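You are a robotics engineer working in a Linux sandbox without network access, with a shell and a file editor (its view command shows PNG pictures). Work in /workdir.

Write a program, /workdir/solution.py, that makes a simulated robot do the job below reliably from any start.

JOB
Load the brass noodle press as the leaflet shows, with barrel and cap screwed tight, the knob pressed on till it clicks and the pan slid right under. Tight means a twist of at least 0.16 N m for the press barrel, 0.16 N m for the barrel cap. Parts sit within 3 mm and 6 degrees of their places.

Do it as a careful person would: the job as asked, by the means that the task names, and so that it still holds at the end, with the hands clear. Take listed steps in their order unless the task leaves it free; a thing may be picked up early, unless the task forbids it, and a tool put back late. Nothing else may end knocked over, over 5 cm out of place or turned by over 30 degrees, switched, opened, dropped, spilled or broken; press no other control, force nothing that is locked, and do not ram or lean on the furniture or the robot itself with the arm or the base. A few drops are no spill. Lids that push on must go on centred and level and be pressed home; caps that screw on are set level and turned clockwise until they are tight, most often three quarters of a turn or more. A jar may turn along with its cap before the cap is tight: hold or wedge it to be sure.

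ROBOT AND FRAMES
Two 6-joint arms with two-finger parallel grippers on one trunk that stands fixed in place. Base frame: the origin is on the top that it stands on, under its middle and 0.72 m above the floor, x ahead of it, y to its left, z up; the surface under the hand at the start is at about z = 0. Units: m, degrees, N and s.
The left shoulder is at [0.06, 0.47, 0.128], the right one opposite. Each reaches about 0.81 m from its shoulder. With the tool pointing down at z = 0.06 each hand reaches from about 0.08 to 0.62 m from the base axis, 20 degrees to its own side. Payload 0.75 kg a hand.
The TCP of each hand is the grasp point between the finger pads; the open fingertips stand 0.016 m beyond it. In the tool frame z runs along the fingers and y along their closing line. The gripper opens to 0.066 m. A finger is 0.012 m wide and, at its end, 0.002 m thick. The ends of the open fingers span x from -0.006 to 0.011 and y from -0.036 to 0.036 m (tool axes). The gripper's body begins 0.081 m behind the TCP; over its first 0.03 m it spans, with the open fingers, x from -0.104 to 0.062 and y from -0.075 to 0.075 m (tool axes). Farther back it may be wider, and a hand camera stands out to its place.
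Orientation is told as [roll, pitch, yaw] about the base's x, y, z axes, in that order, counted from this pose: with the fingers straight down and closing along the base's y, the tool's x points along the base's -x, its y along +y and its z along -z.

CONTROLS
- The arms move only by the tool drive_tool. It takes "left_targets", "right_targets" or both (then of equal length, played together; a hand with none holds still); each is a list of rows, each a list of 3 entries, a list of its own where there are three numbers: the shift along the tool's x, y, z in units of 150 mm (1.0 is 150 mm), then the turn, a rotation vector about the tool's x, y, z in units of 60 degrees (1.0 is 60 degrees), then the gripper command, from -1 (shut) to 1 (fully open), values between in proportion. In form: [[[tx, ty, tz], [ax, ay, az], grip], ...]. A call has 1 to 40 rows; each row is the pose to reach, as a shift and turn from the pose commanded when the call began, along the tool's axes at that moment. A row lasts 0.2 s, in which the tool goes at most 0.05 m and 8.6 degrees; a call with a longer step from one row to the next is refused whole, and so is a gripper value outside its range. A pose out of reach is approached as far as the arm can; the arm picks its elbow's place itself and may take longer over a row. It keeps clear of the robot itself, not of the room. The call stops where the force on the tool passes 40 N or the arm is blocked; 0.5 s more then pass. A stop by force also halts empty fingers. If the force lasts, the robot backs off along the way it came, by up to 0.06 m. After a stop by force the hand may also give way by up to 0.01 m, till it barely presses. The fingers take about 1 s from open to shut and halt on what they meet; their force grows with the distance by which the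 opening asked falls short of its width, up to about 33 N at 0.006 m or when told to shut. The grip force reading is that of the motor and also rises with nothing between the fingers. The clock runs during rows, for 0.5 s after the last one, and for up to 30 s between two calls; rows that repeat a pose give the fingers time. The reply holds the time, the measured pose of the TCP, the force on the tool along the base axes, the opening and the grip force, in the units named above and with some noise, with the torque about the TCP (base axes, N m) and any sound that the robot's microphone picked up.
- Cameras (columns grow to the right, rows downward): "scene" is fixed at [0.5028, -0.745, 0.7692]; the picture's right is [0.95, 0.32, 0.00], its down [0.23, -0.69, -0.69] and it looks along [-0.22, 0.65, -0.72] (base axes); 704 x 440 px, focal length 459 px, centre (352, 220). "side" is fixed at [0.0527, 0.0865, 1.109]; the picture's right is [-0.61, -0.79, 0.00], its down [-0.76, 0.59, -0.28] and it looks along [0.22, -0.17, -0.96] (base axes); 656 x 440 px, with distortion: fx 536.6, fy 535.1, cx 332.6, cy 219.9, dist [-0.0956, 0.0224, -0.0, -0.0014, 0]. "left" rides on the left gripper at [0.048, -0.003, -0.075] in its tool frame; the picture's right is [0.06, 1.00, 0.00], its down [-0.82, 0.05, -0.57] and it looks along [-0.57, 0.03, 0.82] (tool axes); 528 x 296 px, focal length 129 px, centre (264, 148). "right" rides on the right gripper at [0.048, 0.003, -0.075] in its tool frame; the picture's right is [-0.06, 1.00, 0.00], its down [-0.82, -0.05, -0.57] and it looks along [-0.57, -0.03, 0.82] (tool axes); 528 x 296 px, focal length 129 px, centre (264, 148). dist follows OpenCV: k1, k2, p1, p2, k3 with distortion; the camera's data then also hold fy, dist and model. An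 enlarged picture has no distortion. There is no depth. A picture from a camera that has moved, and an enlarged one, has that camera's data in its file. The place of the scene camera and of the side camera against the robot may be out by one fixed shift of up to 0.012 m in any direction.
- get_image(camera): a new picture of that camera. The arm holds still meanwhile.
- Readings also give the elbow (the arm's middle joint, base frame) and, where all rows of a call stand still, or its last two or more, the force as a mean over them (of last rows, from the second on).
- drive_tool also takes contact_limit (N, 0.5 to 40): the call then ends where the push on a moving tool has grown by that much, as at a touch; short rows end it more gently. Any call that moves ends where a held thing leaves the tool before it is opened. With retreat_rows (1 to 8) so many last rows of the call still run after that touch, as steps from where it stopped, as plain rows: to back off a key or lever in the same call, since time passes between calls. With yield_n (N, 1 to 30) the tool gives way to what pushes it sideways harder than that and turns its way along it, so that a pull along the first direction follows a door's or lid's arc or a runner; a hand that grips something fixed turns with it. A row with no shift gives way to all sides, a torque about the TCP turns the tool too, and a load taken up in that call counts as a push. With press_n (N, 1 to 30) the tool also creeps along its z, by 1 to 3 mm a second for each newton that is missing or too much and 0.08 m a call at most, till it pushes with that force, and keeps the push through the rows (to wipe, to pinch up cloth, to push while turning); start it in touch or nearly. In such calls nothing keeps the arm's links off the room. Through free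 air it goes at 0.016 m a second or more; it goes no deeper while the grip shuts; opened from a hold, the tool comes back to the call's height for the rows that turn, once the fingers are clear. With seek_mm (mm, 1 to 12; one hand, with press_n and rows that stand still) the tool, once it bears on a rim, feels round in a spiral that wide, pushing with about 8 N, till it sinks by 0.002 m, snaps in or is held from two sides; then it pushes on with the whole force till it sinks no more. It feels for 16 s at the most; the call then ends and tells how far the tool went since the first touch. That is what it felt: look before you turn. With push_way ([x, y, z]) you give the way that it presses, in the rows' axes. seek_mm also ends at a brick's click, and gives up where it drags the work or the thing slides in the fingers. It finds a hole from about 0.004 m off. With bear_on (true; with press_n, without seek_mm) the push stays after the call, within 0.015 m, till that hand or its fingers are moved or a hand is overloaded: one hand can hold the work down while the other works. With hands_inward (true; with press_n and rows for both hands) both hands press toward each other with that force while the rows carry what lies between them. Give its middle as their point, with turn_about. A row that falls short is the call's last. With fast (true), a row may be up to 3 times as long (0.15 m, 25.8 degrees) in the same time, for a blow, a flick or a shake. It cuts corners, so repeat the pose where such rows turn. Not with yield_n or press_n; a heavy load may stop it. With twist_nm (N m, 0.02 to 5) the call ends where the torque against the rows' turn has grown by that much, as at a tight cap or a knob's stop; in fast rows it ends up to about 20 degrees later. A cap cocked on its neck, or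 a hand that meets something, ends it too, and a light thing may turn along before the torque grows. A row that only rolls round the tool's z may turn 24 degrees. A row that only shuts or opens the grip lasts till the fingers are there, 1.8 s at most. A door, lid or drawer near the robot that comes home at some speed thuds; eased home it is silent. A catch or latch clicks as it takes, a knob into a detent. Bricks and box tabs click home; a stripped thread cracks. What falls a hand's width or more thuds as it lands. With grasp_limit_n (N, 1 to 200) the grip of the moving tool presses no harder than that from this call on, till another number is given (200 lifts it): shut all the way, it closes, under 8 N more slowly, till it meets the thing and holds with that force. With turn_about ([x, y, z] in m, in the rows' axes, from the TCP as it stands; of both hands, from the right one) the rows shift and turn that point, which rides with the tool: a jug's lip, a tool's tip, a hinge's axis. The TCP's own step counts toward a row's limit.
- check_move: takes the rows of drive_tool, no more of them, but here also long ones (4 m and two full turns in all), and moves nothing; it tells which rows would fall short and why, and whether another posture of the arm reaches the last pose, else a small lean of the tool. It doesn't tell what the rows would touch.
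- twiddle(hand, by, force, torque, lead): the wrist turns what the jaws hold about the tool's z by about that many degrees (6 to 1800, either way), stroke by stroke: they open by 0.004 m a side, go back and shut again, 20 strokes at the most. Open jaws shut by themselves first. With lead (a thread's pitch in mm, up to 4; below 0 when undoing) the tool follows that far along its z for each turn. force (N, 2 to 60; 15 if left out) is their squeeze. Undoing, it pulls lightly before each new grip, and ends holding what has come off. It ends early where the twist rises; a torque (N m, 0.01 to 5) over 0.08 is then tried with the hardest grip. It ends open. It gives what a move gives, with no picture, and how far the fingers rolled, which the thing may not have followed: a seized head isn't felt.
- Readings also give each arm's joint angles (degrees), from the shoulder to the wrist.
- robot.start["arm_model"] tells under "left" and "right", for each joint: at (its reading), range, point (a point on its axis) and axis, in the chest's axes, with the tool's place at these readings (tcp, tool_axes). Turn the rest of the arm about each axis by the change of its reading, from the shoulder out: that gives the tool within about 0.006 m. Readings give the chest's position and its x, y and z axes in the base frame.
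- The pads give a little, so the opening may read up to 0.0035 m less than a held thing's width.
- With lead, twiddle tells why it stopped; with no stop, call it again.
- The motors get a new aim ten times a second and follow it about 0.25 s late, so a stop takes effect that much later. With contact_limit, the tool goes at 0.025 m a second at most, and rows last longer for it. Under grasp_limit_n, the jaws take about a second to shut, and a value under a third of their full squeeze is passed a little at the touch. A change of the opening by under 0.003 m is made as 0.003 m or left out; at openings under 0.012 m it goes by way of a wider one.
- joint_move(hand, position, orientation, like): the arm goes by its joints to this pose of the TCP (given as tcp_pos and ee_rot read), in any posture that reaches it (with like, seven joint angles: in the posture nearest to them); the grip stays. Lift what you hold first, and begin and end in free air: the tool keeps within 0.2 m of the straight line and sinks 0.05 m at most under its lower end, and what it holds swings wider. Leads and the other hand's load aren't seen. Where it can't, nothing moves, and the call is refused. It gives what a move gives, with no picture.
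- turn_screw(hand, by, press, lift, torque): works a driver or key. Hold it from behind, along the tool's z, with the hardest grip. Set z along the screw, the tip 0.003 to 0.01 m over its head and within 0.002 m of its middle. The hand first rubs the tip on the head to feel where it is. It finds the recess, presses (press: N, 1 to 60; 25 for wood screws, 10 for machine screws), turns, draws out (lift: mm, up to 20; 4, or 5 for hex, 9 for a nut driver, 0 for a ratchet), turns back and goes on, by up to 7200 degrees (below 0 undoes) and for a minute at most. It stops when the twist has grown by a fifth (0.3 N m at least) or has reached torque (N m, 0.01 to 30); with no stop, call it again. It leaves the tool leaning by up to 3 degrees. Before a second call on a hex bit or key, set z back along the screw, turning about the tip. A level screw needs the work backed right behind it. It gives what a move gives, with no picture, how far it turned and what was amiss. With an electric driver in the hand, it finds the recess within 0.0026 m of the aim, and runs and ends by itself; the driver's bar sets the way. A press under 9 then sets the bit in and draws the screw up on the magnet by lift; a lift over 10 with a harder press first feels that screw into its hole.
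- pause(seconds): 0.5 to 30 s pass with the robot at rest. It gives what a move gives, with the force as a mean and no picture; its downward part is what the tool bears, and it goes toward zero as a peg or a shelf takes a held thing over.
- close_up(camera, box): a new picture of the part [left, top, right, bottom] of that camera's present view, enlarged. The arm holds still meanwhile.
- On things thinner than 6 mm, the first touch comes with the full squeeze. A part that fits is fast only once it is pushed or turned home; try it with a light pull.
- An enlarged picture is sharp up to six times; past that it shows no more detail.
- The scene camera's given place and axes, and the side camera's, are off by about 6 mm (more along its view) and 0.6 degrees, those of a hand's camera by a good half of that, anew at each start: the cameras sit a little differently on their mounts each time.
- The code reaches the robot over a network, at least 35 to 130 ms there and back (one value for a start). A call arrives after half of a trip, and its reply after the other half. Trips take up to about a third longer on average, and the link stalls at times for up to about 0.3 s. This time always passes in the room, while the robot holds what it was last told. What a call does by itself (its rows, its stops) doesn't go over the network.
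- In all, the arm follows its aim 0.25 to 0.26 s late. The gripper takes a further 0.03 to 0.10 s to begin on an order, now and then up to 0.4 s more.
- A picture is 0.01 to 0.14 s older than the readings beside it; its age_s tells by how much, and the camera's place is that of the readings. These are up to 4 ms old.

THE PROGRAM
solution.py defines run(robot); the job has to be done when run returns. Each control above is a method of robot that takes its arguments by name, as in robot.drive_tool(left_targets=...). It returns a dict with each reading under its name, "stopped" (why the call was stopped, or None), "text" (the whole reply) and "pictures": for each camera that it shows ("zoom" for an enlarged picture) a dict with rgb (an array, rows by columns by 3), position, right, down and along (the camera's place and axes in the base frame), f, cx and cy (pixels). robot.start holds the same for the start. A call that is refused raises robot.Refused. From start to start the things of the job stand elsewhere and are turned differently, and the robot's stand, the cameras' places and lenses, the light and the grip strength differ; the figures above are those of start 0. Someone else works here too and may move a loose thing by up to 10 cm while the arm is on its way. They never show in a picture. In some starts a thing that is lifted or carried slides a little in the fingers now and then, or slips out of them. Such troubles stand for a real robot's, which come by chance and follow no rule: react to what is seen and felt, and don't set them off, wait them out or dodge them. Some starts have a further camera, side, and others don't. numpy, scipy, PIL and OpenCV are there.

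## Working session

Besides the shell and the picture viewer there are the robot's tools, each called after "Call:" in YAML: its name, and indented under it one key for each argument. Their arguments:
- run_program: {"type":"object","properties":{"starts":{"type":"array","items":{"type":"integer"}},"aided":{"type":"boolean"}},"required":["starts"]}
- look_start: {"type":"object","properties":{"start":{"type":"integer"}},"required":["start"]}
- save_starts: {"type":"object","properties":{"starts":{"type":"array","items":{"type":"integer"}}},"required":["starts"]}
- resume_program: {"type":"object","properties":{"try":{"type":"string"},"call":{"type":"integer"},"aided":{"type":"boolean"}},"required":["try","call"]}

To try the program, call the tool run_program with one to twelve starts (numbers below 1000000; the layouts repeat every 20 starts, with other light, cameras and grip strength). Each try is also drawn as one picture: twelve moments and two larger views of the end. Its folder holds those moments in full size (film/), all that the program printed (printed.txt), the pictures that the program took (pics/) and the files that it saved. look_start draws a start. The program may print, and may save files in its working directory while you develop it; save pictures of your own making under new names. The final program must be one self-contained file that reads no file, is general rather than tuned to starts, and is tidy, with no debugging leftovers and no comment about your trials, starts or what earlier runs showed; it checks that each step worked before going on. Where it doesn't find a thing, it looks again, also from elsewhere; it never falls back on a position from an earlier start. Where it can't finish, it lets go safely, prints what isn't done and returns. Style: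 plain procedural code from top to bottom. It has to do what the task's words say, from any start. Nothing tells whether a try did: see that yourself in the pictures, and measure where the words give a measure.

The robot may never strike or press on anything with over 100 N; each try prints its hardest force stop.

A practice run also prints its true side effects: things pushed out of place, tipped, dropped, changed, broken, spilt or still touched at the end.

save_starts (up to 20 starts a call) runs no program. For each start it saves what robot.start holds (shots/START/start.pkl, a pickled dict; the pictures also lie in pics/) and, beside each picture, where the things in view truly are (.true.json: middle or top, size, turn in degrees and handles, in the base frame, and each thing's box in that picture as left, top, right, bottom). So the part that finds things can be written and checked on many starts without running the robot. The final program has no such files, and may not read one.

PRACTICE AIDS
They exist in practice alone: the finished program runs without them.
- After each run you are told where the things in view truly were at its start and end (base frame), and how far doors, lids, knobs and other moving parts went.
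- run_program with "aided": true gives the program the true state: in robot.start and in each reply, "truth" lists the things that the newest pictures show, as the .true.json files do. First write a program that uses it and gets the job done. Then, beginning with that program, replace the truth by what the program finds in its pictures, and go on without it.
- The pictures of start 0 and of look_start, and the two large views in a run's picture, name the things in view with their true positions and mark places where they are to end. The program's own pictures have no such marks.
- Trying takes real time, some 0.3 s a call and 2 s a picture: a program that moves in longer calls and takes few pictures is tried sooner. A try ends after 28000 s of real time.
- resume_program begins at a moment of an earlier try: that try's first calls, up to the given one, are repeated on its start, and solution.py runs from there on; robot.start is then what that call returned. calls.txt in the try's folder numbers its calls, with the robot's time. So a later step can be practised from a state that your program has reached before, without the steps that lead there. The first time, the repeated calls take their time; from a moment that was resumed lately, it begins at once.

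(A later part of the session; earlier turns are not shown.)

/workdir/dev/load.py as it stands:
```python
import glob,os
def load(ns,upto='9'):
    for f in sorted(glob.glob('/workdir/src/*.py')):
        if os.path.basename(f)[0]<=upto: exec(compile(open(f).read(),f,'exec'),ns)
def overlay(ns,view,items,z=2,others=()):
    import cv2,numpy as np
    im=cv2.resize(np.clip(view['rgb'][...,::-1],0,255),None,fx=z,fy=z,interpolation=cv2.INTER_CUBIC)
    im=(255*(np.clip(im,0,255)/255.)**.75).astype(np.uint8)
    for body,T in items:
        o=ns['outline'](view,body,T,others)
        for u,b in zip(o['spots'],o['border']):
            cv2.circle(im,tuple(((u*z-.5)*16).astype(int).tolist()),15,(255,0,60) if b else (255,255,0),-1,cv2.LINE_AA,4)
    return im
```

```bash
cd /workdir && ls runs/075_start166 | head -80; grep -n '=====' runs/075_start166/log.txt; awk '/===== cap/{f=1} f' runs/075_start166/log.txt | cut -c1-260 | head -150
```

```text
calls.txt
ck_barrel.pkl
ck_bearings.pkl
ck_die_cup.pkl
ck_dough.pkl
ck_piston.pkl
ck_survey.pkl
film
film.png
log.txt
ov_001_474_piston_89.jpg
ov_002_474_piston_89.jpg
ov_003_474_piston_89.jpg
ov_004_474_piston_89.jpg
ov_005_474_piston_89.jpg
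ov_006_474_piston_89.jpg
ov_007_478_cap_93.jpg
ov_008_478_cap_93.jpg
ov_009_480_cap_88.jpg
ov_010_485_cap_88.jpg
ov_011_490_cap_91.jpg
ov_012_497_work_84.jpg
ov_013_523_cap_20.jpg
ov_014_523_cap_20.jpg
ov_015_523_cap_20.jpg
ov_016_523_cap_13.jpg
ov_017_523_cap_13.jpg
ov_018_523_cap_13.jpg
ov_019_525_cap_49.jpg
ov_020_525_cap_49.jpg
ov_021_525_cap_48.jpg
ov_022_528_cap_41.jpg
ov_023_528_cap_41.jpg
ov_024_528_cap_40.jpg
ov_025_530_cap_29.jpg
ov_026_530_cap_29.jpg
ov_027_557_cap_49.jpg
ov_028_560_cap_40.jpg
ov_029_560_cap_39.jpg
ov_030_560_cap_41.jpg
ov_031_562_cap_57.jpg
ov_032_562_cap_63.jpg
ov_033_570_cap_55.jpg
ov_034_570_cap_59.jpg
ov_035_576_cap_38.jpg
ov_036_576_cap_39.jpg
ov_037_601_cap_52.jpg
ov_038_601_cap_52.jpg
ov_039_601_cap_52.jpg
ov_040_601_cap_52.jpg
ov_041_601_cap_52.jpg
ov_042_601_cap_52.jpg
ov_043_601_cap_16.jpg
ov_044_601_cap_16.jpg
ov_045_601_cap_16.jpg
ov_046_601_cap_21.jpg
ov_047_601_cap_21.jpg
ov_048_601_cap_21.jpg
ov_049_601_cap_11.jpg
ov_050_601_cap_11.jpg
ov_051_601_cap_11.jpg
ov_052_603_cap_27.jpg
ov_053_603_cap_27.jpg
ov_054_603_cap_28.jpg
ov_055_628_cap_59.jpg
ov_056_628_cap_59.jpg
ov_057_628_cap_59.jpg
ov_058_628_cap_68.jpg
ov_059_628_cap_68.jpg
ov_060_628_cap_68.jpg
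ov_061_628_cap_26.jpg
ov_062_628_cap_26.jpg
ov_063_628_cap_26.jpg
ov_064_628_cap_25.jpg
ov_065_628_cap_25.jpg
ov_066_628_cap_25.jpg
ov_067_628_cap_20.jpg
ov_068_628_cap_20.jpg
ov_069_628_cap_20.jpg
ov_070_628_cap_14.jpg
4:[52 66s] ===== die cup cpu 46
49:[108 143s] ===== dough cpu 57
91:[164 201s] ===== barrel cpu 67
178:[413 479s] ===== piston cpu 108
220:[474 533s] ===== cap cpu 116
[474 533s] ===== cap cpu 116
[476 543s] PLAN cap right 22 22.5 None 0.9s
[478 547s]  fit cap 0.94 n135 moved [0.57 0.32 1.97] [ 0.01 -0.19  1.53] sd [0.25 0.25 0.57 0.4  0.39 3.71]
[478 547s]  fit cap 0.93 n135 moved [-0.93 -0.97  1.97] [ 0.01 -0.19  1.7 ] sd [0.25 0.25 0.57 0.4  0.39 3.72]
[478 547s] ENDS cap lean 0 ['0.79', '-0.08'] 
[480 549s]  fit cap 0.88 n137 moved [ 0.74 -0.28  0.49] [ 0.06  0.01 -0.49] sd [0.12 0.1  0.23 0.31 0.29 2.15]
[484 552s]   creep [-1.58  1.6  11.73] -> [-1.24  0.22 -0.12] rot [-1.31  0.02  0.72] in 4 elbow 102
[485 552s]  fit cap 0.88 n140 moved [-0.94 -0.38  0.48] [-0.01  0.12  0.01] sd [0.11 0.1  0.19 0.29 0.26 2.  ]
[489 556s]   creep [-0.33  0.6  15.94] -> [-0.17 -0.35 -1.21] rot [-1.5  -0.16  0.75] in 4 elbow 103
[490 556s]  fit cap 0.92 n143 moved [ 0.47 -0.26  0.08] [-0.   -0.06 -0.37] sd [0.11 0.09 0.14 0.24 0.23 1.85]
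[494 559s]   creep [-0.63 -0.09  6.71] -> [-0.04  0.1   0.05] rot [-1.45 -0.18  1.06] in 4 elbow 103
[495 561s] GRASP cap right opening 54.8 est [  73.25 -127.07   11.26] truth ([0.404, -0.126, 0.009], 0, 92.0) tilt 22
[497 563s]  fit work 0.84 n135 moved [-0.28 -1.    0.02] [ 0.06 -0.31  0.16] sd [0.13 0.12 0.17 0.31 0.28 0.95]
[497 563s] ENDS cap lean 0 ['0.62', '0.06'] 
[498 567s]   <drive_tool> stopped in row 5 (right hand): the held thing left the tool; the commanded pose is now the measured one STOPPED keys=[]
[498 567s]   RESYNC right [ 12.18  11.38 -35.96  -1.12  25.21   3.5 ] [-2.9 -3.7 -1.2] at [402.97 -98.05 171.74] ['fit_part', 'put_in', 'fetch', 'carry', 'travel', 'follow', 'drive', 'drive']
[498 567s] PRINT Setback: the cap slipped out of the fingers.
[499 568s]   push [0. 0. 0.] read [-2.6, -2.3, -1.1] None z 171.8
[523 598s] SURVEY {'cap': ([399.0, -95.0, 10.0], 0)} stand [341.58  -3.07]
[523 598s] PLAN cap right 22 22.5 None 1.0s
[525 613s]  fit cap 0.49 n134 moved [-2.65  2.48  0.16] [0.19 0.05 0.01] sd [0.37 0.31 0.76 0.43 0.43 5.13]
[525 613s]  fit cap 0.49 n134 moved [-2.65 -0.11  0.22] [0.21 0.02 0.11] sd [0.36 0.31 0.75 0.43 0.43 5.11]
[525 613s]  fit cap 0.49 n134 moved [ 0.   -0.05  0.16] [ 0.2   0.03 -0.9 ] sd [0.37 0.33 0.77 0.43 0.42 4.96]
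[525 613s] ENDS cap lean 0 ['0.14', '0.49'] FLIP
[526 618s] PLAN cap right 1 -135.0 (array([ 0.21, -0.18,  0.03]), np.float64(90.0)) 36.3s
[528 654s]  fit cap 0.41 n143 moved [-1.36 -0.75  0.41] [ 0.19  0.13 -0.84] sd [0.65 0.52 0.68 0.39 0.39 5.3 ]
[528 654s]  fit cap 0.41 n143 moved [-1.36 -0.75  0.41] [ 0.19  0.13 -0.84] sd [0.65 0.52 0.68 0.39 0.39 5.3 ]
[528 654s]  fit cap 0.41 n143 moved [ 0.07 -0.13  0.26] [0.16 0.15 1.57] sd [0.65 0.53 0.68 0.39 0.39 5.3 ]
[528 654s] ENDS cap lean 180 ['-0.04', '0.06'] 
[530 656s]  fit cap 0.29 n141 moved [-0.01 -1.82  0.95] [ 0.24  0.04 -0.3 ] sd [0.23 0.22 0.29 0.31 0.32 2.8 ]
[530 656s]  fit cap 0.29 n144 moved [ 0.27 -0.21  0.47] [ 0.25  0.07 -1.13] sd [0.22 0.21 0.28 0.3  0.33 3.06]
[530 656s] PRINT Setback: the cap is not where it was.
[531 657s]   push [0. 0. 0.] read [1.0, 0.7, -0.5] None z 59.8
[555 682s] SURVEY {'cap': ([402.0, -96.0, 9.0], 0)} stand [341.58  -3.07]
[555 682s] PLAN cap right 16 -22.5 None 0.9s
[557 693s]  fit cap 0.49 n117 moved [-0.76 -1.17  0.79] [-0.12  0.07 -0.18] sd [0.26 0.28 0.76 0.45 0.44 5.44]
[557 693s]  fit cap 0.49 n118 moved [-0.73  1.42  0.77] [-0.13  0.05  0.75] sd [0.26 0.28 0.75 0.45 0.44 5.39]
[557 693s]  fit cap 0.50 n118 moved [0.06 0.13 0.75] [-0.1   0.02  0.5 ] sd [0.26 0.27 0.74 0.45 0.44 5.27]
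[557 693s] ENDS cap lean 0 ['0.17', '0.57'] FLIP
[558 697s] PLAN cap right 37 135.0 (array([ 0.21, -0.18,  0.03]), np.float64(90.0)) 33.5s
[560 731s]  fit cap 0.41 n147 moved [2.24 0.1  0.38] [ 0.13 -0.21 -2.03] sd [0.53 0.18 0.69 0.41 0.38 4.17]
[560 731s]  fit cap 0.40 n148 moved [-2.01 -0.98  0.39] [ 0.13 -0.23 -2.01] sd [0.53 0.18 0.69 0.41 0.38 4.18]
[560 731s]  fit cap 0.41 n144 moved [-0.17 -0.03  0.35] [ 0.15 -0.2  -2.27] sd [0.52 0.18 0.67 0.41 0.38 4.38]
[560 731s] ENDS cap lean 180 ['0.33', '-0.01'] 
[562 735s]  fit cap 0.58 n176 moved [-4.44 -0.34  0.91] [0.35 0.31 0.04] sd [0.09 0.09 0.3  0.41 0.39 2.4 ]
[562 735s]  fit cap 0.63 n171 moved [ 0.01 -0.01  0.96] [0.23 0.2  1.87] sd [0.09 0.09 0.29 0.41 0.4  2.38]
[569 741s]   creep [ 8.05 -3.06 15.05] -> [0.07 0.44 0.57] rot [ 0.84  2.37 -0.2 ] in 7 elbow 78
[570 741s]  fit cap 0.55 n172 moved [-0.61 -0.48  1.69] [-0.01 -0.08  1.44] sd [0.09 0.08 0.26 0.41 0.39 2.36]
[570 741s]  fit cap 0.60 n172 moved [0.05 0.04 0.84] [-0.08 -0.06  0.41] sd [0.08 0.08 0.24 0.4  0.39 2.27]
[575 746s]   creep [ 0.68  0.93 15.37] -> [ 0.06 -0.77  0.01] rot [ 0.18  2.71 -1.96] in 5 elbow 79
[576 746s]  fit cap 0.39 n173 moved [ 0.53 -0.18  1.22] [ 0.13 -0.05 -0.35] sd [0.08 0.09 0.25 0.4  0.38 2.44]
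[576 746s]  fit cap 0.39 n171 moved [-0.06 -0.13  0.94] [ 0.14 -0.03  0.24] sd [0.08 0.09 0.23 0.39 0.38 2.42]
[576 746s] PRINT Setback: the cap is not where it was.
[577 747s]   push [0. 0. 0.] read [0.5, 0.8, -1.9] None z 28.7
[601 773s] SURVEY {'cap': ([400.0, -94.0, 9.0], 0)} stand [341.58  -3.07]
[601 773s] PLAN cap right 22 22.5 None 0.8s
[603 784s]  fit cap 0.27 n134 moved [-0.9   1.43 -0.1 ] [ 0.08 -0.02  1.44] sd [0.15 0.37 0.77 0.41 0.43 4.13]
[603 784s]  fit cap 0.28 n134 moved [-0.88 -0.5  -0.08] [ 0.11 -0.04  1.37] sd [0.14 0.37 0.77 0.41 0.43 4.1 ]
[603 784s]  fit cap 0.28 n134 moved [ 0.2   0.2  -0.06] [ 0.15 -0.    0.2 ] sd [0.15 0.37 0.78 0.41 0.43 4.18]
[603 784s] PRINT Setback: the cap is not where it was.
[604 786s]   push [0. 0. 0.] read [-1.0, -1.6, -2.7] None z 146.6
[628 816s] SURVEY {'cap': ([399.0, -94.0, 10.0], 0)} stand [341.58  -3.07]
[628 816s] PLAN cap right 22 22.5 None 0.7s
[630 829s]  fit cap 0.26 n135 moved [-2.13  1.59 -0.1 ] [0.11 0.04 1.29] sd [0.47 0.23 0.82 0.44 0.43 5.24]
[630 829s]  fit cap 0.09 n136 moved [ 4.54 -2.62  0.02] [ 0.02 -0.01  0.85] sd [0.46 0.34 0.89 0.45 0.44 6.46]
[630 829s]  fit cap 0.26 n135 moved [-0.14  0.06 -0.  ] [0.12 0.05 0.36] sd [0.47 0.24 0.82 0.44 0.43 5.24]
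[630 829s] PRINT Setback: the cap is not where it was.
[631 831s]   push [0. 0. 0.] read [10.2, 8.5, 2.0] None z 141.3
[633 834s]   RESYNC right [ 0.07  3.34 -5.27  0.62  2.5   1.3 ] [-4.3 -3.5 -0.6] at [ 449.05 -120.    193.6 ] ['fit_part', 'fit_part', 'clear_hands', 'back_off', 'go_straight', 'follow', 'drive', 'drive']
[655 856s] SURVEY {'cap': ([402.0, -95.0, 10.0], 0)} stand [341.58  -3.07]
[655 856s] PLAN cap right 16 -22.5 None 0.9s
[657 866s]  fit cap 0.48 n120 moved [-1.38 -0.44  1.03] [-0.12 -0.07 -0.05] sd [0.2  0.23 0.73 0.45 0.45 4.88]
[657 866s]  fit cap 0.49 n121 moved [ 0.35 -0.    1.15] [-0.11 -0.08  0.25] sd [0.2  0.22 0.73 0.45 0.45 4.9 ]
[657 866s]  fit cap 0.50 n120 moved [-0.63  0.41  1.39] [-0.15 -0.05  0.3 ] sd [0.2  0.23 0.74 0.45 0.45 5.06]
[657 866s] ENDS cap lean 0 ['0.20', '0.48'] FLIP
[658 870s] PLAN cap right 37 135.0 (array([ 0.21, -0.18,  0.03]), np.float64(90.0)) 35.1s
[660 903s]  fit cap 0.44 n148 moved [ 2.62 -1.83  0.2 ] [ 0.07 -0.18  0.38] sd [0.53 0.19 0.72 0.42 0.39 4.78]
[660 903s]  fit cap 0.42 n148 moved [-1.96 -1.07  0.26] [ 0.09 -0.17  0.91] sd [0.55 0.2  0.73 0.42 0.39 4.64]
[660 903s]  fit cap 0.40 n148 moved [-0.21  0.11  0.37] [ 0.05 -0.15 -0.02] sd [0.54 0.2  0.73 0.42 0.39 4.75]
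[660 903s] ENDS cap lean 180 ['0.35', '-0.01'] 
[662 908s]  fit cap 0.56 n175 moved [-4.58  0.58  0.69] [0.21 0.24 0.09] sd [0.1  0.09 0.32 0.41 0.4  2.51]
[662 908s]  fit cap 0.61 n174 moved [-0.04  0.02  1.07] [0.1  0.13 0.78] sd [0.09 0.09 0.3  0.41 0.4  2.5 ]
[667 912s]   creep [ 8.09 -4.12 15.6 ] -> [-1.27 -0.55 -1.63] rot [ 0.9   3.24 -0.11] in 5 elbow 74
[668 912s]  fit cap 0.54 n170 moved [-0.05 -0.43  2.1 ] [0.   0.01 0.22] sd [0.09 0.08 0.26 0.41 0.39 2.49]
[668 912s]  fit cap 0.59 n169 moved [0.05 0.02 0.91] [-0.05  0.04 -0.23] sd [0.09 0.08 0.25 0.41 0.39 2.43]
[672 916s]   creep [-1.22 -0.12 12.82] -> [-0.88 -0.76  0.14] rot [ 0.91  2.8  -0.48] in 4 elbow 75
[673 916s]  fit cap 0.39 n172 moved [ 0.25 -0.33  0.6 ] [0.11 0.04 1.41] sd [0.09 0.09 0.23 0.4  0.39 2.58]
[673 916s]  fit cap 0.43 n173 moved [ 0.03 -0.06  0.21] [0.05 0.05 1.57] sd [0.08 0.09 0.23 0.4  0.38 2.54]
[673 916s] PRINT Setback: the cap is not where it was.
[674 918s]   push [0. 0. 0.] read [-4.1, -1.5, -0.9] None z 28.0
[698 944s] SURVEY {'cap': ([401.0, -95.0, 9.0], 0)} stand [341.58  -3.07]
[698 944s] PLAN cap right 16 -22.5 None 1.0s
[700 954s]  fit cap 0.43 n122 moved [-0.72 -1.57  1.2 ] [-0.15 -0.07 -0.36] sd [0.2  0.23 0.74 0.44 0.45 5.05]
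[700 954s]  fit cap 0.45 n121 moved [0.74 0.55 1.07] [-0.15 -0.07 -1.71] sd [0.2  0.22 0.73 0.44 0.45 4.97]
[700 954s]  fit cap 0.49 n123 moved [-0.08 -0.02  1.05] [-0.13 -0.06  0.08] sd [0.2  0.22 0.72 0.44 0.45 4.9 ]
[700 954s] ENDS cap lean 0 ['0.22', '0.53'] FLIP
[701 958s] PLAN cap right 2 -127.5 (array([ 0.23, -0.18,  0.03]), np.float64(90.0)) 34.5s
[703 993s]  fit cap 0.44 n153 moved [-0.92  1.88  0.14] [ 0.46 -0.07 -0.96] sd [0.18 0.91 0.58 0.37 0.37 4.55]
[703 993s]  fit cap 0.44 n153 moved [-0.89 -1.48  0.13] [ 0.45 -0.05 -1.78] sd [0.18 0.94 0.59 0.37 0.37 4.48]
[703 993s]  fit cap 0.44 n157 moved [ 0.03  0.2  -0.02] [ 0.45 -0.03 -0.36] sd [0.17 0.86 0.56 0.37 0.37 4.69]
[703 993s] ENDS cap lean 180 ['-0.00', '0.05'] 
[705 995s]  fit cap 0.24 n150 moved [-0.31  1.42  0.2 ] [ 0.15  0.   -1.07] sd [0.23 0.27 0.28 0.31 0.3  3.33]
[705 995s]  fit cap 0.31 n148 moved [-3.95 -1.45 -0.1 ] [ 0.18 -0.07  3.5 ] sd [0.3  0.27 0.32 0.32 0.32 2.91]
[705 995s] PRINT Setback: the cap is not where it was.
[706 997s]   push [0. 0. 0.] read [1.7, 1.8, -1.0] None z 62.1
[730 1028s] SURVEY {'cap': ([399.0, -95.0, 10.0], 0)} stand [341.58  -3.07]
[730 1028s] PLAN cap right 16 -22.5 None 0.8s
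[732 1040s]  fit cap 0.45 n117 moved [-0.04 -1.18  1.49] [-0.08 -0.04 -0.08] sd [0.21 0.26 0.76 0.45 0.45 5.36]
[732 1040s]  fit cap 0.44 n120 moved [-0.71  0.37  1.36] [-0.05 -0.02  2.21] sd [0.2  0.26 0.77 0.45 0.45 5.22]
[732 1040s]  fit cap 0.51 n120 moved [0.17 0.13 1.51] [-0.06 -0.05 -1.52] sd [0.2  0.25 0.75 0.45 0.45 4.91]
[732 1040s] ENDS cap lean 0 ['0.24', '0.59'] FLIP
[733 1044s] PLAN cap right 3 -119.99999999999999 (array([ 0.23, -0.18,  0.03]), np.float64(90.0)) 32.8s
[735 1080s]  fit cap 0.33 n173 moved [-0.27 -0.53  0.09] [ 0.33 -0.01  0.08] sd [0.31 1.08 0.55 0.37 0.37 5.32]
[735 1080s]  fit cap 0.34 n174 moved [-2.17 -0.37  0.27] [ 0.31 -0.02  0.26] sd [0.31 1.18 0.59 0.38 0.37 5.27]
[735 1080s]  fit cap 0.33 n174 moved [0.17 0.17 0.09] [ 0.3  -0.02  1.47] sd [0.3  1.08 0.55 0.38 0.37 5.54]
[735 1080s] PRINT Setback: the cap is not where it was.
[735 1080s] PRINT Stopping: the cap could not be fitted. Not fitted: cap, knob, pan
[736 1082s]   push [0. 0. 0.] read [0.2, -0.8, -1.2] None z 91.8
[740 1091s] END cpu 362
```

```bash
cd /workdir && cat src/7_find.py
```

```text
# ---------------------------------------------------------------- finding things

ON_TABLE = np.array([0.01, 0.01, 0.0005, 0.003, 0.003, 0.3])
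# Things of no telling colour are found by their level edges, at these heights.
RIMS = {"pan": (0.039,), "colander": (0.125,), "leaflet": (0.0, 0.264)}
# Heights of the level faces on which a part may lie.
FLOORS = {"saucer": (0.006,), "stand": (0.014, 0.09)}
CELL, FIRST_CELL, CELLS = 0.0025, np.array([-0.2, -0.75]), (460, 600)
# Places (x, y, heading, tilt) from which the left hand overlooks the table; the right one mirrors them.
LOOKOUTS = [[(0.3, 0.32, 90, 0), (0.3, 0.22, 90, 24)],
            [(0.15, 0.2, 30, 0), (0.38, 0.15, 120, 10)],
            [(0.2, 0.4, 0, 15), (0.2, 0.12, 60, 20)]]
PARTS = ["die cup", "dough", "barrel", "piston", "cap", "knob", "pan"]


def table_cells(height):
    """A fine grid of points on a level plane."""
    cells = np.stack(np.meshgrid(*map(np.arange, CELLS)), -1) * CELL + FIRST_CELL
    return np.dstack([cells, np.full(cells.shape[:2], height)])


def in_sight(view, mask, points):
    """Pixels of a grid of points, and 1 for each point that lies in the open part of the view."""
    near = apply(inv(view["pose"]), points)
    spots = pixels(view, near)
    inside = np.all((spots > 0) & (spots < view["size"]), -1) & (near[..., Z] > 0.03)
    return spots, np.uint8(inside) * sample(mask, spots)


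def peaks(votes, count):
    """Place and vote of the best cells that lie apart from each other."""
    found = []
    for _ in range(count):
        _, vote, _, cell = cv2.minMaxLoc(votes)
        found.append((np.array(cell) * CELL + FIRST_CELL, vote))
        cv2.circle(votes, cell, 16, 0, -1)
    return found


def edge_field(views, masks, height):
    """The views' edges laid on a level plane, as a map of cosine and sine of twice their direction."""
    total, count = 0, 1.0
    for view, mask in zip(views, masks):
        spots, seen = in_sight(view, mask, table_cells(height))
        seen = cv2.erode(seen, np.ones((3, 3), np.uint8))
        dy, dx = np.gradient(sample(cv2.GaussianBlur(np.log(view["rgb"][..., 2] + 20), (0, 0), 1), spots))
        weight = seen / (dx * dx + dy * dy + 0.06 ** 2)
        total, count = total + np.dstack([dx * dx - dy * dy, 2 * dx * dy]) * weight[..., None], count + seen
    return cv2.GaussianBlur(np.float32(total / count[..., None]), (0, 0), 1.2)


def rim_guesses(views, masks, name):
    """The poses at which most of a thing's level edges lie on the views' edges."""
    body, lean = SHAPES[name], LEANS[name][0]
    fields, found = [edge_field(views, masks, height) for height in RIMS[name]], []
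    for heading in {"pan": range(0, 360, 6), "leaflet": range(-24, 25, 2)}.get(name, [0]):
        edges = apply(at_rest(name, (0, 0), lean, heading * DEG), body["edges"][body["sharp"]])
        half, votes = int(abs(edges[..., :2]).max() / CELL) + 2, 0
        for field, height in zip(fields, RIMS[name]):
            stencil = np.zeros((2 * half + 1, 2 * half + 1, 2), np.float32)
            for ends in edges[np.all(abs(edges[..., Z] - height) < 0.002, 1)][..., :2]:
                twice = 2 * np.arctan2(*(ends[1] - ends[0])[::-1])
                if norm(ends[1] - ends[0]) > 0.004:
                    first, last = np.round(ends / CELL + half).astype(int).tolist()
                    cv2.line(stencil, first, last, (-np.cos(twice), -np.sin(twice)))
            votes = votes + sum(cv2.filter2D(field[..., k], -1, stencil[..., k], borderType=cv2.BORDER_CONSTANT)
                                for k in range(2)) / np.sum(stencil ** 2) / len(fields)
        found += [(at_rest(name, place, lean, heading * DEG), vote) for place, vote in peaks(votes, 2)]
    return found


def streaks(views, masks, height, way):
    """For each cell of a level plane, how many views show a thin streak through it, and how many see the cell."""
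    cells, votes = table_cells(height), 0.0
    for view, mask in zip(views, masks):
        light, across = np.log(view["rgb"] + 20), 0.008 * unit(np.cross(cells - view["pose"][:3, 3], way))
        (first, one), (last, other) = [in_sight(view, mask, cells + side * across) for side in (-1, 1)]
        left, *inner, right = [sample(light, first + k * (last - first)) for k in (0, 0.32, 0.5, 0.68, 1)]
        streak = norm(inner - (left + right) / 2).max(0) - norm(left - right) / 2
        votes = votes + np.dstack([one * other * ramp(streak, 0.07, 0.35), one * other])
    return votes * within_reach(cells)[..., None]


def rod_guesses(views, masks, lean):
    """Poses at which the piston's rod lies on a thin streak in the views, as it does in any light."""
    if lean == 0:
        votes = sum(streaks(views, masks, height, [0, 0, 1]) for height in (0.02, 0.035, 0.05, 0.065, 0.08))
        return [(at_rest("piston", place, 0), vote) for place, vote in peaks(votes[..., 0] / (votes[..., 1] + 8), 6)]
    found = []
    for heading in SPINS[:12]:
        way = turn(Z, heading)[:3, X]
        across = streaks(views, masks, 0.011, way)
        votes = sum(np.roll(across, np.round(k * way[[Y, X]]).astype(int), (0, 1)) for k in range(-12, 13, 6))
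        found += [(at_rest("piston", place, lean, heading), vote)
                  for place, vote in peaks(votes[..., 0] / (votes[..., 1] + 8), 2)]
    return [(at_rest("piston", apply(pose, [0, 0, along]), lean, heading_of(pose) + swap), vote)
            for pose, vote in best_of("piston", found, 2) for along in np.arange(0.017, 0.072, 0.009)
            for swap in (0, np.pi)]


def floor_at(world, place):
    """The height of the face that a part over a place lies on."""
    return max([0.0] + [floor for name in FLOORS if name in world["things"] for floor in FLOORS[name]
                        if distance_to([*place[:2], floor], name, world["things"][name]) < 0.001])


def paint_vote(views, masks, name, pose):
    """How well a thing at a pose matches the paints in all views together. One view alone counts for little."""
    matches = [paint_match(view, SHAPES[name], pose, 0.004, mask) for view, mask in zip(views, masks)]
    votes = [min(table.max(), share) for table, _, share in matches]
    return sum(votes) / (sum(share for _, _, share in matches) + 0.8)


def paint_guesses(world, views, masks, name, leans, floors):
    """Poses at which a thing would match patches of its paint, from the views that show each patch best."""
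    body, groups, found = SHAPES[name], [], []
    size = size_of(body)
    paint, height = body["paint"][0], apply(at_rest(name, (0, 0), leans[0]), middle_of(name))[Z]
    if name == "piston":
        paint, height = WHITE, 0.01
    seen = [(norm(place - view["pose"][:3, 3]) / view["f"], k, place, floor)
            for k, view in enumerate(views) for floor in floors
            for place, width in patches(view, paint, masks[k], floor + height)
            if 0.18 < width / size < 0.9 and floor_at(world, place) == floor]
    for _, k, place, floor in sorted(seen, key=lambda entry: entry[0]):
        near = [group for group in groups if norm(group[0][1] - place) < 0.3 * size and group[0][2] == floor]
        if near:
            near[0].append((k, place, floor))
        else:
            groups.append([(k, place, floor)])
    for k, place, floor in [entry for group in groups for entry in group[:2]]:
        for lean in leans:
            slid = [slide(views[k], body, at_rest(name, place, lean, heading * DEG, floor), 0.3 * size, masks[k])
                    for heading in range(0, 360, 30 if lean % 180 else 360)]
            found += [pose for pose, match in sorted(slid, key=lambda entry: -entry[1])[:3] if match > 0.05]
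    return [(pose, paint_vote(views, masks, name, pose)) for pose in found]


def alike(name, one, other):
    """Tells whether two poses of a thing are nearly the same."""
    points = np.array([(0, 0, 0), 2 * middle_of(name)] + [(-0.1, 0, 0)] * (name == "pan"))
    return norm(apply(one, points) - apply(other, points)).max() < 0.2 * size_of(SHAPES[name])


def best_of(name, guesses, count):
    """The best guesses that differ from each other."""
    chosen = []
    for pose, match in sorted(guesses, key=lambda guess: -guess[1]):
        if len(chosen) < count and match > 0.05 and not any(alike(name, pose, other) for other, _ in chosen):
            chosen.append((pose, match))
    return chosen


def merit_of(views, masks, name, found, vote):
    """How well the views bear out a fit. The piston is told by its outline alone, for its paint changes with light."""
    if name == "piston":
        return found["score"] * found["count"] / (found["count"] + 20) - 0.2
    vote = vote if name in RIMS else paint_vote(views, masks, name, found["pose"])
    unusual = abs(lean_of(found["pose"]) / DEG - LEANS[name][0]) > 10
    return 0.5 * (max(vote, 0) + found["score"] * ramp(found["count"], 10, 80)) - 0.04 * unusual


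def search(world, views, name, leans, support="saucer"):
    """The merit and the pose of the fit that the views bear out best for a thing.

    With the saucer as the support it looks on the table too.
    """
    body, others, on_table = SHAPES[name], bodies(world, [name, "saucer"]), support == "saucer"
    hiding = bodies(world, [name] if name == "piston" and on_table else [name, support])
    if support == "stand":
        hiding.append((post(24, 90, 97), world["things"]["stand"]))
    masks = [open_part(view, hiding) for view in views]
    if name in RIMS:
        guesses = rim_guesses(views, masks, name)
    else:
        guesses = paint_guesses(world, views, masks, name, leans, FLOORS[support] + (0.0,) * on_table)
    guesses = best_of(name, guesses, 3 + 3 * len(leans))
    if name == "piston" and on_table:
        guesses += [guess for lean in leans for guess in rod_guesses(views, masks, lean)]
    results = [(0.0, None)]
    for pose, vote in guesses:
        showing = [view for view, mask in zip(views, masks) if paint_match(view, body, pose, 0, mask)[2] > 0.25]
        if showing:
            found = fit(showing, body, pose, ON_TABLE, 0.03 if name == "leaflet" else 0.008, others)
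            results.append((merit_of(views, masks, name, found, vote), found["pose"]))
    return max(results, key=lambda result: result[0])


def overview(world):
    """Views of the whole table from the fixed cameras and from both hands, each time from other places."""
    lookouts = LOOKOUTS[world["overviews"] % len(LOOKOUTS)]
    world["overviews"] += 1
    views = [look_fixed(world, camera, tile) for camera in world["cameras"] for tile in
             [None] + [[(x, y + side, 0) for x in (0, 0.6) for side in (-0.27, 0.27)] for y in (-0.25, 0.25)]]
    for hand, arm in world["arms"].items():
        for x, y, heading, tilt in lookouts:
            try:
                travel(world, arm, hand_pose(x, y * SIDE[hand], 0.3, -heading * DEG * SIDE[hand], tilt * DEG))
            except Setback:
                continue
            half = np.array([(u, v, 0.225) for u in (0.11, -0.12) for v in (-0.06, 0.33)])
            views += [look(world, arm, apply(true_tool(arm), half * [1, side, 1])) for side in (-1, 1)]
        park(world, arm)
    return views


def survey(world, names, fallen=False):
    """Finds the named things. For a missing part it looks again from elsewhere.

    A part that is missing or may have fallen is sought at any lean, and on the stand too.
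    """
    for name in names:
        world["things"].pop(name, None)
    views = []
    for step in range(len(LOOKOUTS)):
        views += overview(world)
        for name in [name for name in names if name not in world["things"]]:
            anyhow = (fallen or step > 0) and name not in RIMS and name in PARTS
            leans = LEANS[name] if anyhow or name == "dough" else LEANS[name][:1]
            merit, pose = max((search(world, views, name, leans, support) for support in list(FLOORS)[:1 + anyhow]),
                              key=lambda result: result[0])
            if merit > 0.34:
                world["things"][name] = pose
        if all(name in world["things"] for name in names if name in PARTS):
            return
```

```bash
cd /workdir && wc -l src/*.py && cat src/3_*.py | head -330
```

```text
   100 src/1_geom.py
   132 src/2_shapes.py
   296 src/3_vision.py
   252 src/4_arm.py
   162 src/5_room.py
   206 src/6_look.py
   227 src/7_find.py
   269 src/8_handle.py
   450 src/9_job.py
  2094 total


# ---------------------------------------------------------------- pictures

def told_pose(picture):
    """The camera's pose as the picture tells it: x right, y down, z along."""
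    pose = shift(*picture["position"])
    left, _, right = np.linalg.svd(np.c_[picture["right"], picture["down"], picture["along"]])
    pose[:3, :3] = left @ right
    return pose


def view_of(picture, pose, cast_of_camera, covers=()):
    """A picture made ready for fitting. Covers are (body, pose) pairs in front of the scene."""
    rgb = cv2.GaussianBlur(picture["rgb"].astype(np.float32), (0, 0), 0.7) * cast_of_camera
    return dict(pose=pose, f=picture["f"], centre=np.array([picture["cx"], picture["cy"]]),
                size=np.array(rgb.shape[1::-1]), rgb=rgb, covers=list(covers), maps={})


def pixels(view, points):
    """Pixels of points given in the camera's frame."""
    return view["centre"] + view["f"] * points[..., :2] / np.maximum(points[..., 2:], 1e-3)


def project(view, points):
    return pixels(view, apply(inv(view["pose"]), points))


def rays(view, spots):
    return np.concatenate([(spots - view["centre"]) / view["f"], np.ones(spots.shape[:-1] + (1,))], -1)


def at_height(view, spot, height):
    """Where the ray through a pixel comes down to the given height."""
    eye, way = view["pose"][:3, 3], view["pose"][:3, :3] @ rays(view, np.asarray(spot, float))
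    return eye + way * (height - eye[Z]) / min(way[Z], -1e-3)


def sample(image, spots):
    spots = (spots - 0.5).astype(np.float32)
    return cv2.remap(image, spots[..., 0], spots[..., 1], cv2.INTER_LINEAR, borderMode=cv2.BORDER_REPLICATE)


def colour_cast(picture):
    """Gains that give the table top its usual beige in this camera."""
    view = view_of(picture, told_pose(picture), np.float32(1))
    grid = np.stack(np.meshgrid(np.linspace(0.05, 0.4, 36), np.linspace(-0.4, 0.4, 81), [0.0]), -1)
    spots = project(view, grid.reshape(-1, 3))
    colours = sample(view["rgb"], spots[np.all((spots > 0) & (spots < view["size"]), 1)][None])[0]
    colours = colours[colours[:, 1] >= np.percentile(colours[:, 1], 60)]
    ratios = np.median(colours / colours[:, 1:2], 0)
    return np.clip(np.array([1.055, 1, 0.825]) / ratios, 0.85, 1.18).astype(np.float32)


def paint_map(view, paint):
    """For each pixel, from 0 to 1, how much it looks like the given paint."""
    if not view["maps"]:
        logs = np.log(view["rgb"] + 20)
        red, yellow, light = logs[..., 0] - logs[..., 1], logs[..., 1] - logs[..., 2], logs[..., 1]
        table = (ramp(abs(red - 0.05), 0.12, 0.06) * ramp(abs(yellow - 0.2), 0.25, 0.12)
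                 * ramp(light, 4.2, 4.7)).astype(np.float32) + 1e-4

        def around(image):
            small = [cv2.GaussianBlur(cv2.resize(layer, None, fx=0.125, fy=0.125, interpolation=cv2.INTER_AREA),
                                      (0, 0), 5) for layer in (image * table, table)]
            return cv2.resize(small[0] / small[1], tuple(map(int, view["size"])))

        warmth = cv2.GaussianBlur(red + yellow, (0, 0), 0.8)
        paler, lighter = around(warmth) - warmth, light - around(light)
        maps = {
            WOOD: ramp(red, 0.15, 0.26) * ramp(red, 0.85, 0.72) * ramp(yellow - 2.8 * red, 0.15, -0.1),
            BRASS: ramp(yellow + 0.5 * np.clip(lighter, -0.5, 0.2), 0.3, 0.6) * ramp(red, 0.09, 0.17)
            * ramp(yellow - 2.4 * red, -0.1, 0.2),
            GREEN: ramp(red, -0.12, -0.28) * ramp(yellow, 0.2, 0.4),
            RED: ramp(red - 0.3 * yellow, 0.1, 0.6),
            WHITE: ramp(paler + 0.15 * np.clip(lighter, -0.3, 0.2), 0.02, 0.08) * ramp(lighter, -0.6, -0.25),
            STEEL: np.maximum(ramp(paler, 0.02, 0.08), ramp(lighter, -0.15, -0.6)),
            BLACK: ramp(lighter, -0.55, -0.95) * ramp(abs(red - 0.04), 0.22, 0.14),
        }
        maps[SHADED] = 1 - maps[WHITE]
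        view["maps"] = {key: value.astype(np.float32) for key, value in maps.items()}
    return view["maps"][paint]


# ---------------------------------------------------------------- outlines

def cast(body, ways):
    """Depth and face (or -1) that rays from the origin meet first."""
    height = np.sum(body["normals"] * body["faces"][:, 0], 1)
    front = np.flatnonzero(height < 0)
    walls = np.cross(body["faces"][front], np.roll(body["faces"][front], -1, 1)).astype(np.float32)
    inside = np.ones((len(ways), len(front)), bool)
    for k in range(4):
        inside &= ways.astype(np.float32) @ walls[:, k].T <= 1e-12
    ray, face = np.nonzero(inside)
    face = front[face]
    depths = height[face] / np.minimum(np.sum(ways[ray] * body["normals"][face], 1), -1e-9)
    order = np.argsort(-depths)
    depth, met = np.full(len(ways), np.inf), np.full(len(ways), -1)
    depth[ray[order]], met[ray[order]] = depths[order], face[order]
    return depth, met


def outline(view, body, pose, others=()):
    """Points along the body's visible edges, with their outward normals in the picture."""
    into = inv(view["pose"])
    seen = moved(body, into @ pose)
    facing = np.sum(seen["normals"] * seen["faces"][:, 0], 1) < 0
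    first, second = facing[seen["sides"]].T
    use = ((first != second) | (first & second & seen["sharp"])) & (seen["edges"][..., Z].min(1) > 0.012)
    edges, faces = seen["edges"][use], np.where(first, *seen["sides"].T)[use]
    ends = pixels(view, edges)
    lengths = np.minimum(norm(ends[:, 1] - ends[:, 0]), 900)
    step = np.clip(lengths.sum() / 400, 2, 6)
    along = np.arange(step / 2, lengths.sum() - 1e-6, step)
    k = np.searchsorted(np.cumsum(lengths), along)
    points = edges[k, 1] - (edges[k, 1] - edges[k, 0]) * ((np.cumsum(lengths)[k] - along) / lengths[k])[:, None]
    spots = pixels(view, points)
    normals = unit(ends[k, 1] - ends[k, 0]) @ np.array([[0, 1], [-1, 0]])
    inward = pixels(view, points + 1e-4 * unit(seen["faces"][faces[k]].mean(1) - points)) - spots
    normals *= np.where(np.sum(inward * normals, 1) > 0, -1, 1)[:, None]
    within = np.all((spots > 3) & (spots < view["size"] - 3), 1)
    points, spots, normals = points[within], spots[within], normals[within]
    scene = join(seen, *[moved(other, into @ place) for other, place in [*others, *view["covers"]]])
    depth, met = cast(scene, rays(view, np.concatenate([spots + side * normals for side in (0.05, -1.5, 2.5)])))
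    depth, met = depth.reshape(3, -1), met.reshape(3, -1)
    paint = np.where(met < 0, -1, scene["paint"][met])
    clear = ((depth[0] > points[:, Z] - 0.0007) & (depth[2] > points[:, Z] - 0.004)
             & (met[1] >= 0) & (met[1] < len(facing)))
    return dict(points=apply(inv(into @ pose), points[clear]), spots=spots[clear], normals=normals[clear],
                inner=paint[1][clear], border=(paint[1] != paint[2])[clear])


def find_edges(view, line, reach):
    """For each outline point, the offset (pixels) and strength of the likeliest edge near it."""
    step = 0.5 if reach < 12 else 1.0
    side = int(3 / step)
    offsets = step * np.arange(-int(reach / step) - side - 1, int(reach / step) + side + 2)
    spots = line["spots"][:, None] + line["normals"][:, None] * offsets[:, None]
    across = line["normals"][:, None] @ np.array([[0, 1], [-1, 0]])
    colour = sum(sample(view["rgb"], spots + k * across) for k in (-1.3, 0, 1.3)) / 3
    slope = norm(np.gradient(colour, step, axis=1)) / np.sqrt(colour.mean(2) + 20)
    likeness = np.zeros(slope.shape)
    for paint in np.unique(line["inner"]):
        likeness[line["inner"] == paint] = sample(paint_map(view, paint), spots[line["inner"] == paint])
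    total = np.cumsum(likeness, 1)
    i = np.arange(side + 1, len(offsets) - side - 1)
    drop = (total[:, i - 1] - total[:, i - 1 - side] - total[:, i + side] + total[:, i]) / side
    faint = np.isin(line["inner"], (WHITE, SHADED, STEEL))[:, None]
    worth = np.where(line["border"][:, None], np.clip(1.5 * drop, 0.3 * faint, 1), 0.4 if reach < 5 else 0)
    strength = worth * np.minimum(np.sqrt(slope[:, i]), 2) * ramp(slope[:, i], 0.1, 0.4)
    strength *= (slope[:, i] >= slope[:, i - 1]) & (slope[:, i] > slope[:, i + 1])
    best = np.argmax(strength * np.exp(-0.5 * (offsets[i] / reach) ** 2), 1)
    row, k = np.arange(len(best)), i[best]
    before, peak, after = slope[row, k - 1], slope[row, k], slope[row, k + 1]
    between = np.clip(0.5 * (before - after) / np.minimum(before - 2 * peak + after, -1e-6), -1, 1)
    return offsets[k] + step * between, np.minimum(strength[row, best], 1)


def fit(views, body, pose, spread, reach, others=(), pivot=None):
    """Moves a body from the given pose until its outline lies on the pictures' edges.

    Spread is how far the pose may be off (three shifts and three turns, in the frame
    of the pivot) and reach how far from its edges the outline may begin. The result's
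    score is the share of the outline that found an edge.
    """
    middle = apply(pose, body["faces"].mean((0, 1)))
    pivot = shift(*middle) if pivot is None else pivot
    frame, axes = shift(*pivot[:3, 3]), np.kron(np.eye(2), pivot[:3, :3])
    prior, change = axes @ np.diag(np.asarray(spread, float) ** -2) @ axes.T, np.zeros(6)
    scales = [view["f"] / norm(middle - view["pose"][:3, 3]) for view in views]
    stages = int(max(np.log(reach * max(scales) / 2.5), 0) / np.log(1.5)) + 3
    place, known, agree = pose, prior, np.zeros(0)
    for stage in range(stages):
        marks = []
        for view, scale in zip(views, scales):
            line = outline(view, body, place, others)
            if len(line["spots"]) >= 8:
                width = float(np.clip(reach * scale / 1.5 ** max(stage - 1, 0), 2.5, 60))
                marks.append((view, line, width, *find_edges(view, line, width)))
        if not marks:
            return dict(pose=pose, score=0.0, count=0, known=prior)
        for _ in range(3):
            known, pull, agree = prior.copy(), -prior @ change, []
            for view, line, width, offset, strength in marks:
                points = apply(place, line["points"])
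                near = apply(inv(view["pose"]), points)
                miss = offset + np.sum((line["spots"] - pixels(view, near)) * line["normals"], 1)
                way = np.c_[line["normals"], -np.sum(line["normals"] * near[:, :2], 1) / near[:, Z]]
                way = way * view["f"] / near[:, 2:] @ view["pose"][:3, :3].T
                slopes = np.c_[way, np.cross(points - frame[:3, 3] - change[:3], way)]
                weight = strength / (1 + (miss / (0.3 * width)) ** 2) / (0.6 * width) ** 2
                known += slopes.T @ (slopes * weight[:, None])
                pull += slopes.T @ (weight * miss)
                agree.append((ramp(abs(miss), 2.0, 0.8) * ramp(strength, 0.05, 0.3))[line["border"]])
            change += np.linalg.solve(known, pull)
            place = frame @ from_vector(change) @ inv(frame) @ pose
    agree = np.concatenate(agree)
    return dict(pose=place, score=agree.sum() / (len(agree) + 5), count=len(agree), known=known)


def holes_seen(view, name, pose):
    """The share of the rims of a cup's holes that lie on edges of the view, at the best spin of the cup."""
    radius, faces, circles = HOLES[name]
    into = inv(view["pose"]) @ pose
    height = faces[int(inv(into)[Z, 3] > faces[0] * MM)]
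    holes = np.concatenate([turn(Z, np.arange(count) * 2 * np.pi / count) @ shift(ring * MM, 0, height * MM)
                            for ring, count in circles])
    rims = (holes[:, None] @ turn(Z, SPINS) @ shift(radius * MM, 0, 0)).reshape(-1, 4, 4)
    rims = into @ turn(Z, np.arange(0, 180, 4) * DEG)[:, None] @ rims
    points = rims[..., :3, 3]
    depth = cast(moved(SHAPES[name], into), (points / points[..., 2:]).reshape(-1, 3))[0].reshape(points.shape[:2])
    light = np.log(view["rgb"] + 20)
    across, along = [norm(sample(light, pixels(view, points + step)) - sample(light, pixels(view, points - step)))
                     for step in (0.0006 * rims[..., :3, X], 0.0006 * rims[..., :3, Y])]
    return np.mean((depth > points[..., Z] - 0.001) * (across - along) / (across + along + 0.1), 1).max()


def right_way_round(views, name, pose):
    """A part's pose, turned end for end if the views clearly show its holes at the other end."""
    if name not in HOLES:
        return pose
    own, other = [max(holes_seen(view, name, end) for view in views) for end in (pose, end_for_end(name, pose))]
    return end_for_end(name, pose) if other > own + 0.13 else pose


def silhouette(view, body, pose, paint=None):
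    """A mask of the pixels that the body, or its faces of one paint, would cover."""
    mask = np.zeros(view["size"][::-1], np.uint8)
    faces = apply(inv(view["pose"]) @ pose, body["faces"].reshape(-1, 3)).reshape(-1, 4, 3)
    use = (faces[..., Z].min(1) > 0.005) & (paint is None or body["paint"] == paint)
    for corners in np.clip(pixels(view, faces[use]) - 0.5, -4000, 4000):
        cv2.fillConvexPoly(mask, np.round(corners * 8).astype(np.int32), 1, shift=3)
    return mask


def open_part(view, others):
    """A mask of the pixels that neither the covers nor the other bodies take up."""
    taken = np.zeros(view["size"][::-1], np.uint8)
    for body, pose in [*view["covers"], *others]:
        taken |= silhouette(view, body, pose)
    return 1 - cv2.dilate(taken, np.ones((3, 3), np.uint8))


def paint_match(view, body, pose, reach, usable):
    """Compares the body's silhouette with the picture's paints, for each shift within reach.

    Returns the matches (1 at best), the pixel to which each takes the body's
    middle, and the share of the silhouette that is in plain view.
    """
    centre, size = apply(pose, body["faces"].mean((0, 1))), size_of(body)
    depth = max(apply(inv(view["pose"]), centre)[Z], 0.02)
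    spot, zoom = project(view, centre), min(44 * depth / (size * view["f"]), 2)
    margin = int(np.clip(reach * view["f"] * zoom / depth, 1, 50))
    patch = dict(view, f=view["f"] * zoom, centre=(view["centre"] - spot) * zoom + 50, size=np.array([100, 100]))
    grid = np.stack(np.meshgrid(*[np.arange(-margin, 100 + margin) - 49.5] * 2), -1) / zoom + spot
    seen = sample(usable, grid) * np.all((grid > 0) & (grid < view["size"]), -1)
    if not seen.any():
        return np.zeros((1, 1)), spot[None, None], 0.0
    paints = np.setdiff1d(body["paint"], SHADED)
    shapes = [silhouette(patch, body, pose, paint) for paint in paints]
    maps = [sample(paint_map(view, paint), grid) for paint in paints]
    whole = silhouette(patch, body, pose)
    halo = cv2.dilate(whole, np.ones((7, 7), np.uint8)) - whole
    pairs = [*zip(maps, shapes), (1 - np.max(maps, 0), halo)]
    matches = sum(cv2.matchTemplate(np.float32(seen * (2 * image - 1)), np.float32(shape), cv2.TM_CCORR)
                  for image, shape in pairs) / (sum(shape.sum() for _, shape in pairs) + 1)
    share = np.sum(seen[margin:-margin, margin:-margin] * whole) / (whole.sum() + 1)
    return matches, grid[50:-49, 50:-49] - 0.5 / zoom, share


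def slide(view, body, pose, reach, usable):
    """Shifts a body over the table to its best match with the picture's paints."""
    for step in (reach, reach / 3):
        matches, spots, _ = paint_match(view, body, pose, step, usable)
        best, centre = np.unravel_index(np.argmax(matches), matches.shape), apply(pose, body["faces"].mean((0, 1)))
        if matches[best] > 0:
            pose = shift(*(at_height(view, spots[best], centre[Z]) - centre)) @ pose
    return pose, float(matches[best])


def within_reach(places):
    return (places[..., X] > -0.06) & (places[..., X] < 0.75) & (abs(places[..., Y]) < 0.65)


def patches(view, paint, usable, height):
    """Place and width of each patch of a paint, were it at the given height."""
    mask = cv2.morphologyEx(np.uint8(paint_map(view, paint) * usable > 0.5), cv2.MORPH_OPEN, np.ones((3, 3), np.uint8))
    _, _, stats, centres = cv2.connectedComponentsWithStats(mask)
    found = []
    for area, centre in zip(stats[1:, cv2.CC_STAT_AREA], centres[1:] + 0.5):
        place = at_height(view, centre, height)
        if within_reach(place):
            depth = apply(inv(view["pose"]), place)[Z]
            found.append((place, np.sqrt(area / norm(rays(view, centre))) * depth / view["f"]))
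    return found
```

```bash
cd /workdir && python3 - <<'EOF'
import cv2,glob,numpy as np
def mont(fs,out,w=400,cols=4):
    ims=[]
    for f in fs:
        im=cv2.imread(f); h=int(im.shape[0]*w/im.shape[1]); im=cv2.resize(im,(w,h),interpolation=cv2.INTER_AREA)
        c=np.zeros((320,w,3),np.uint8); c[:min(h,320)]=im[:320]; cv2.putText(c,f.split('/')[-1],(3,14),0,0.45,(0,0,255),1); ims.append(c)
    while len(ims)%cols: ims.append(np.zeros_like(ims[0]))
    cv2.imwrite(out,np.vstack([np.hstack(ims[i:i+cols]) for i in range(0,len(ims),cols)]))
fs=sorted(glob.glob('runs/075_start321/ov_0*die_cup*'))
mont(fs[:12],'/tmp/m1.png')
fs=sorted(glob.glob('runs/075_start166/ov_0*cap*'))
mont([f for f in fs if 19<=int(f.split('ov_')[1][:3])<=42 and int(f.split('ov_')[1][:3]) in (19,22,25,27,28,31,33,35,37,38,39,40)],'/tmp/m2.png')
EOF
ls runs/075_start321/pics | head -40; ls runs/075_start321/pics | wc -l; cat dev/hooks.py | head -80
```

```text
000_left.json
000_left.png
000_right.json
000_right.png
000_scene.json
000_scene.png
000_side.json
000_side.png
006_zoom.json
006_zoom.png
007_zoom.json
007_zoom.png
008_zoom.json
008_zoom.png
010_zoom.json
010_zoom.png
013_zoom.json
013_zoom.png
015_zoom.json
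015_zoom.png
018_zoom.json
018_zoom.png
020_zoom.json
020_zoom.png
023_zoom.json
023_zoom.png
025_zoom.json
025_zoom.png
028_zoom.json
028_zoom.png
030_zoom.json
030_zoom.png
033_zoom.json
033_zoom.png
035_zoom.json
035_zoom.png
038_zoom.json
038_zoom.png
039_zoom.json
039_zoom.png
266


# ================= development hooks (not part of the final program)
import traceback as _tb, os as _os, pickle as _pickle, sys as _sys, time as _time, copy as _copy
_sys.path.insert(0, '/workdir/dev')
from load import overlay as _overlay
np.set_printoptions(precision=2, suppress=True, linewidth=200)
_state = dict(calls=0, clock=0.0, n=0, truth={}, views=[])

class _Robot:
    def __init__(self, robot): self._r = robot; self.start = robot.start; self.Refused = robot.Refused; _note(robot.start)
    def __getattr__(self, name):
        f = getattr(self._r, name)
        def g(**k):
            _state['calls'] += 1
            try: r = f(**k)
            except self.Refused as e:
                _state['calls'] -= 1; say('  REFUSED', name, str(k)[:300], [s.name for s in _tb.extract_stack(limit=9)]); raise
            _note(r)
            if r.get('stopped') or (name in ('drive_tool', 'joint_move') and _odd(r)):
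                say('  <%s> %s' % (name, _short(r)))
            return r
        return g
def _odd(r):
    return [l for l in r['text'].split('\n') if l.strip() and not l.startswith(('left_', 'right_', 'chest', 'clock', 'truth', 'left joints allow', 'right joints allow', 'stops so far'))]
def _short(r):
    return ' | '.join(_odd(r))[:500] + (' STOPPED' if r.get('stopped') else '') + ' keys=%s' % [k for k in r if not k.startswith(('left', 'right', 'chest', 'clock', 'truth', 'text', 'pictures', 'stop'))]
def _note(r):
    _state['clock'] = r.get('clock', _state['clock'])
    for t in r.get('truth') or []: _state['truth'][t['name']] = t
def say(*a):
    with open('log.txt', 'a') as f: print('[%d %.0fs]' % (_state['calls'], _state['clock']), *a, file=f)
def snap(view, items, tag, others=()):
    _state['n'] += 1
    im = _overlay(globals(), view, items, 2 if view['size'][0] < 600 else 1.5, others)
    cv2.imwrite('ov_%03d_%s.jpg' % (_state['n'], tag.replace(' ', '_')), im, [cv2.IMWRITE_JPEG_QUALITY, 88])
def slim(view):
    return dict(view, rgb=view['rgb'].astype(np.float16), maps={})
def checkpoint(world, tag):
    w = dict(world, robot=None, arms={h: dict(a, robot=None) for h, a in world['arms'].items()})
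    start = {k: v for k, v in world['robot'].start.items()}
    _pickle.dump((w, _state['calls'], start), open('ck_%s.pkl' % tag.replace(' ', '_'), 'wb')); say('checkpoint', tag)
def restore(robot, path):
    w, _state['calls'], robot.start = _pickle.load(open(path, 'rb'))
    w['robot'] = robot; w['fitted'] = set(w['fitted']); w.setdefault('overviews', 1); w.setdefault('shunned', []); w.setdefault('last_grip', [])
    for a in w['arms'].values(): a['robot'] = robot; a.setdefault('force', np.zeros(3))
    return w
```

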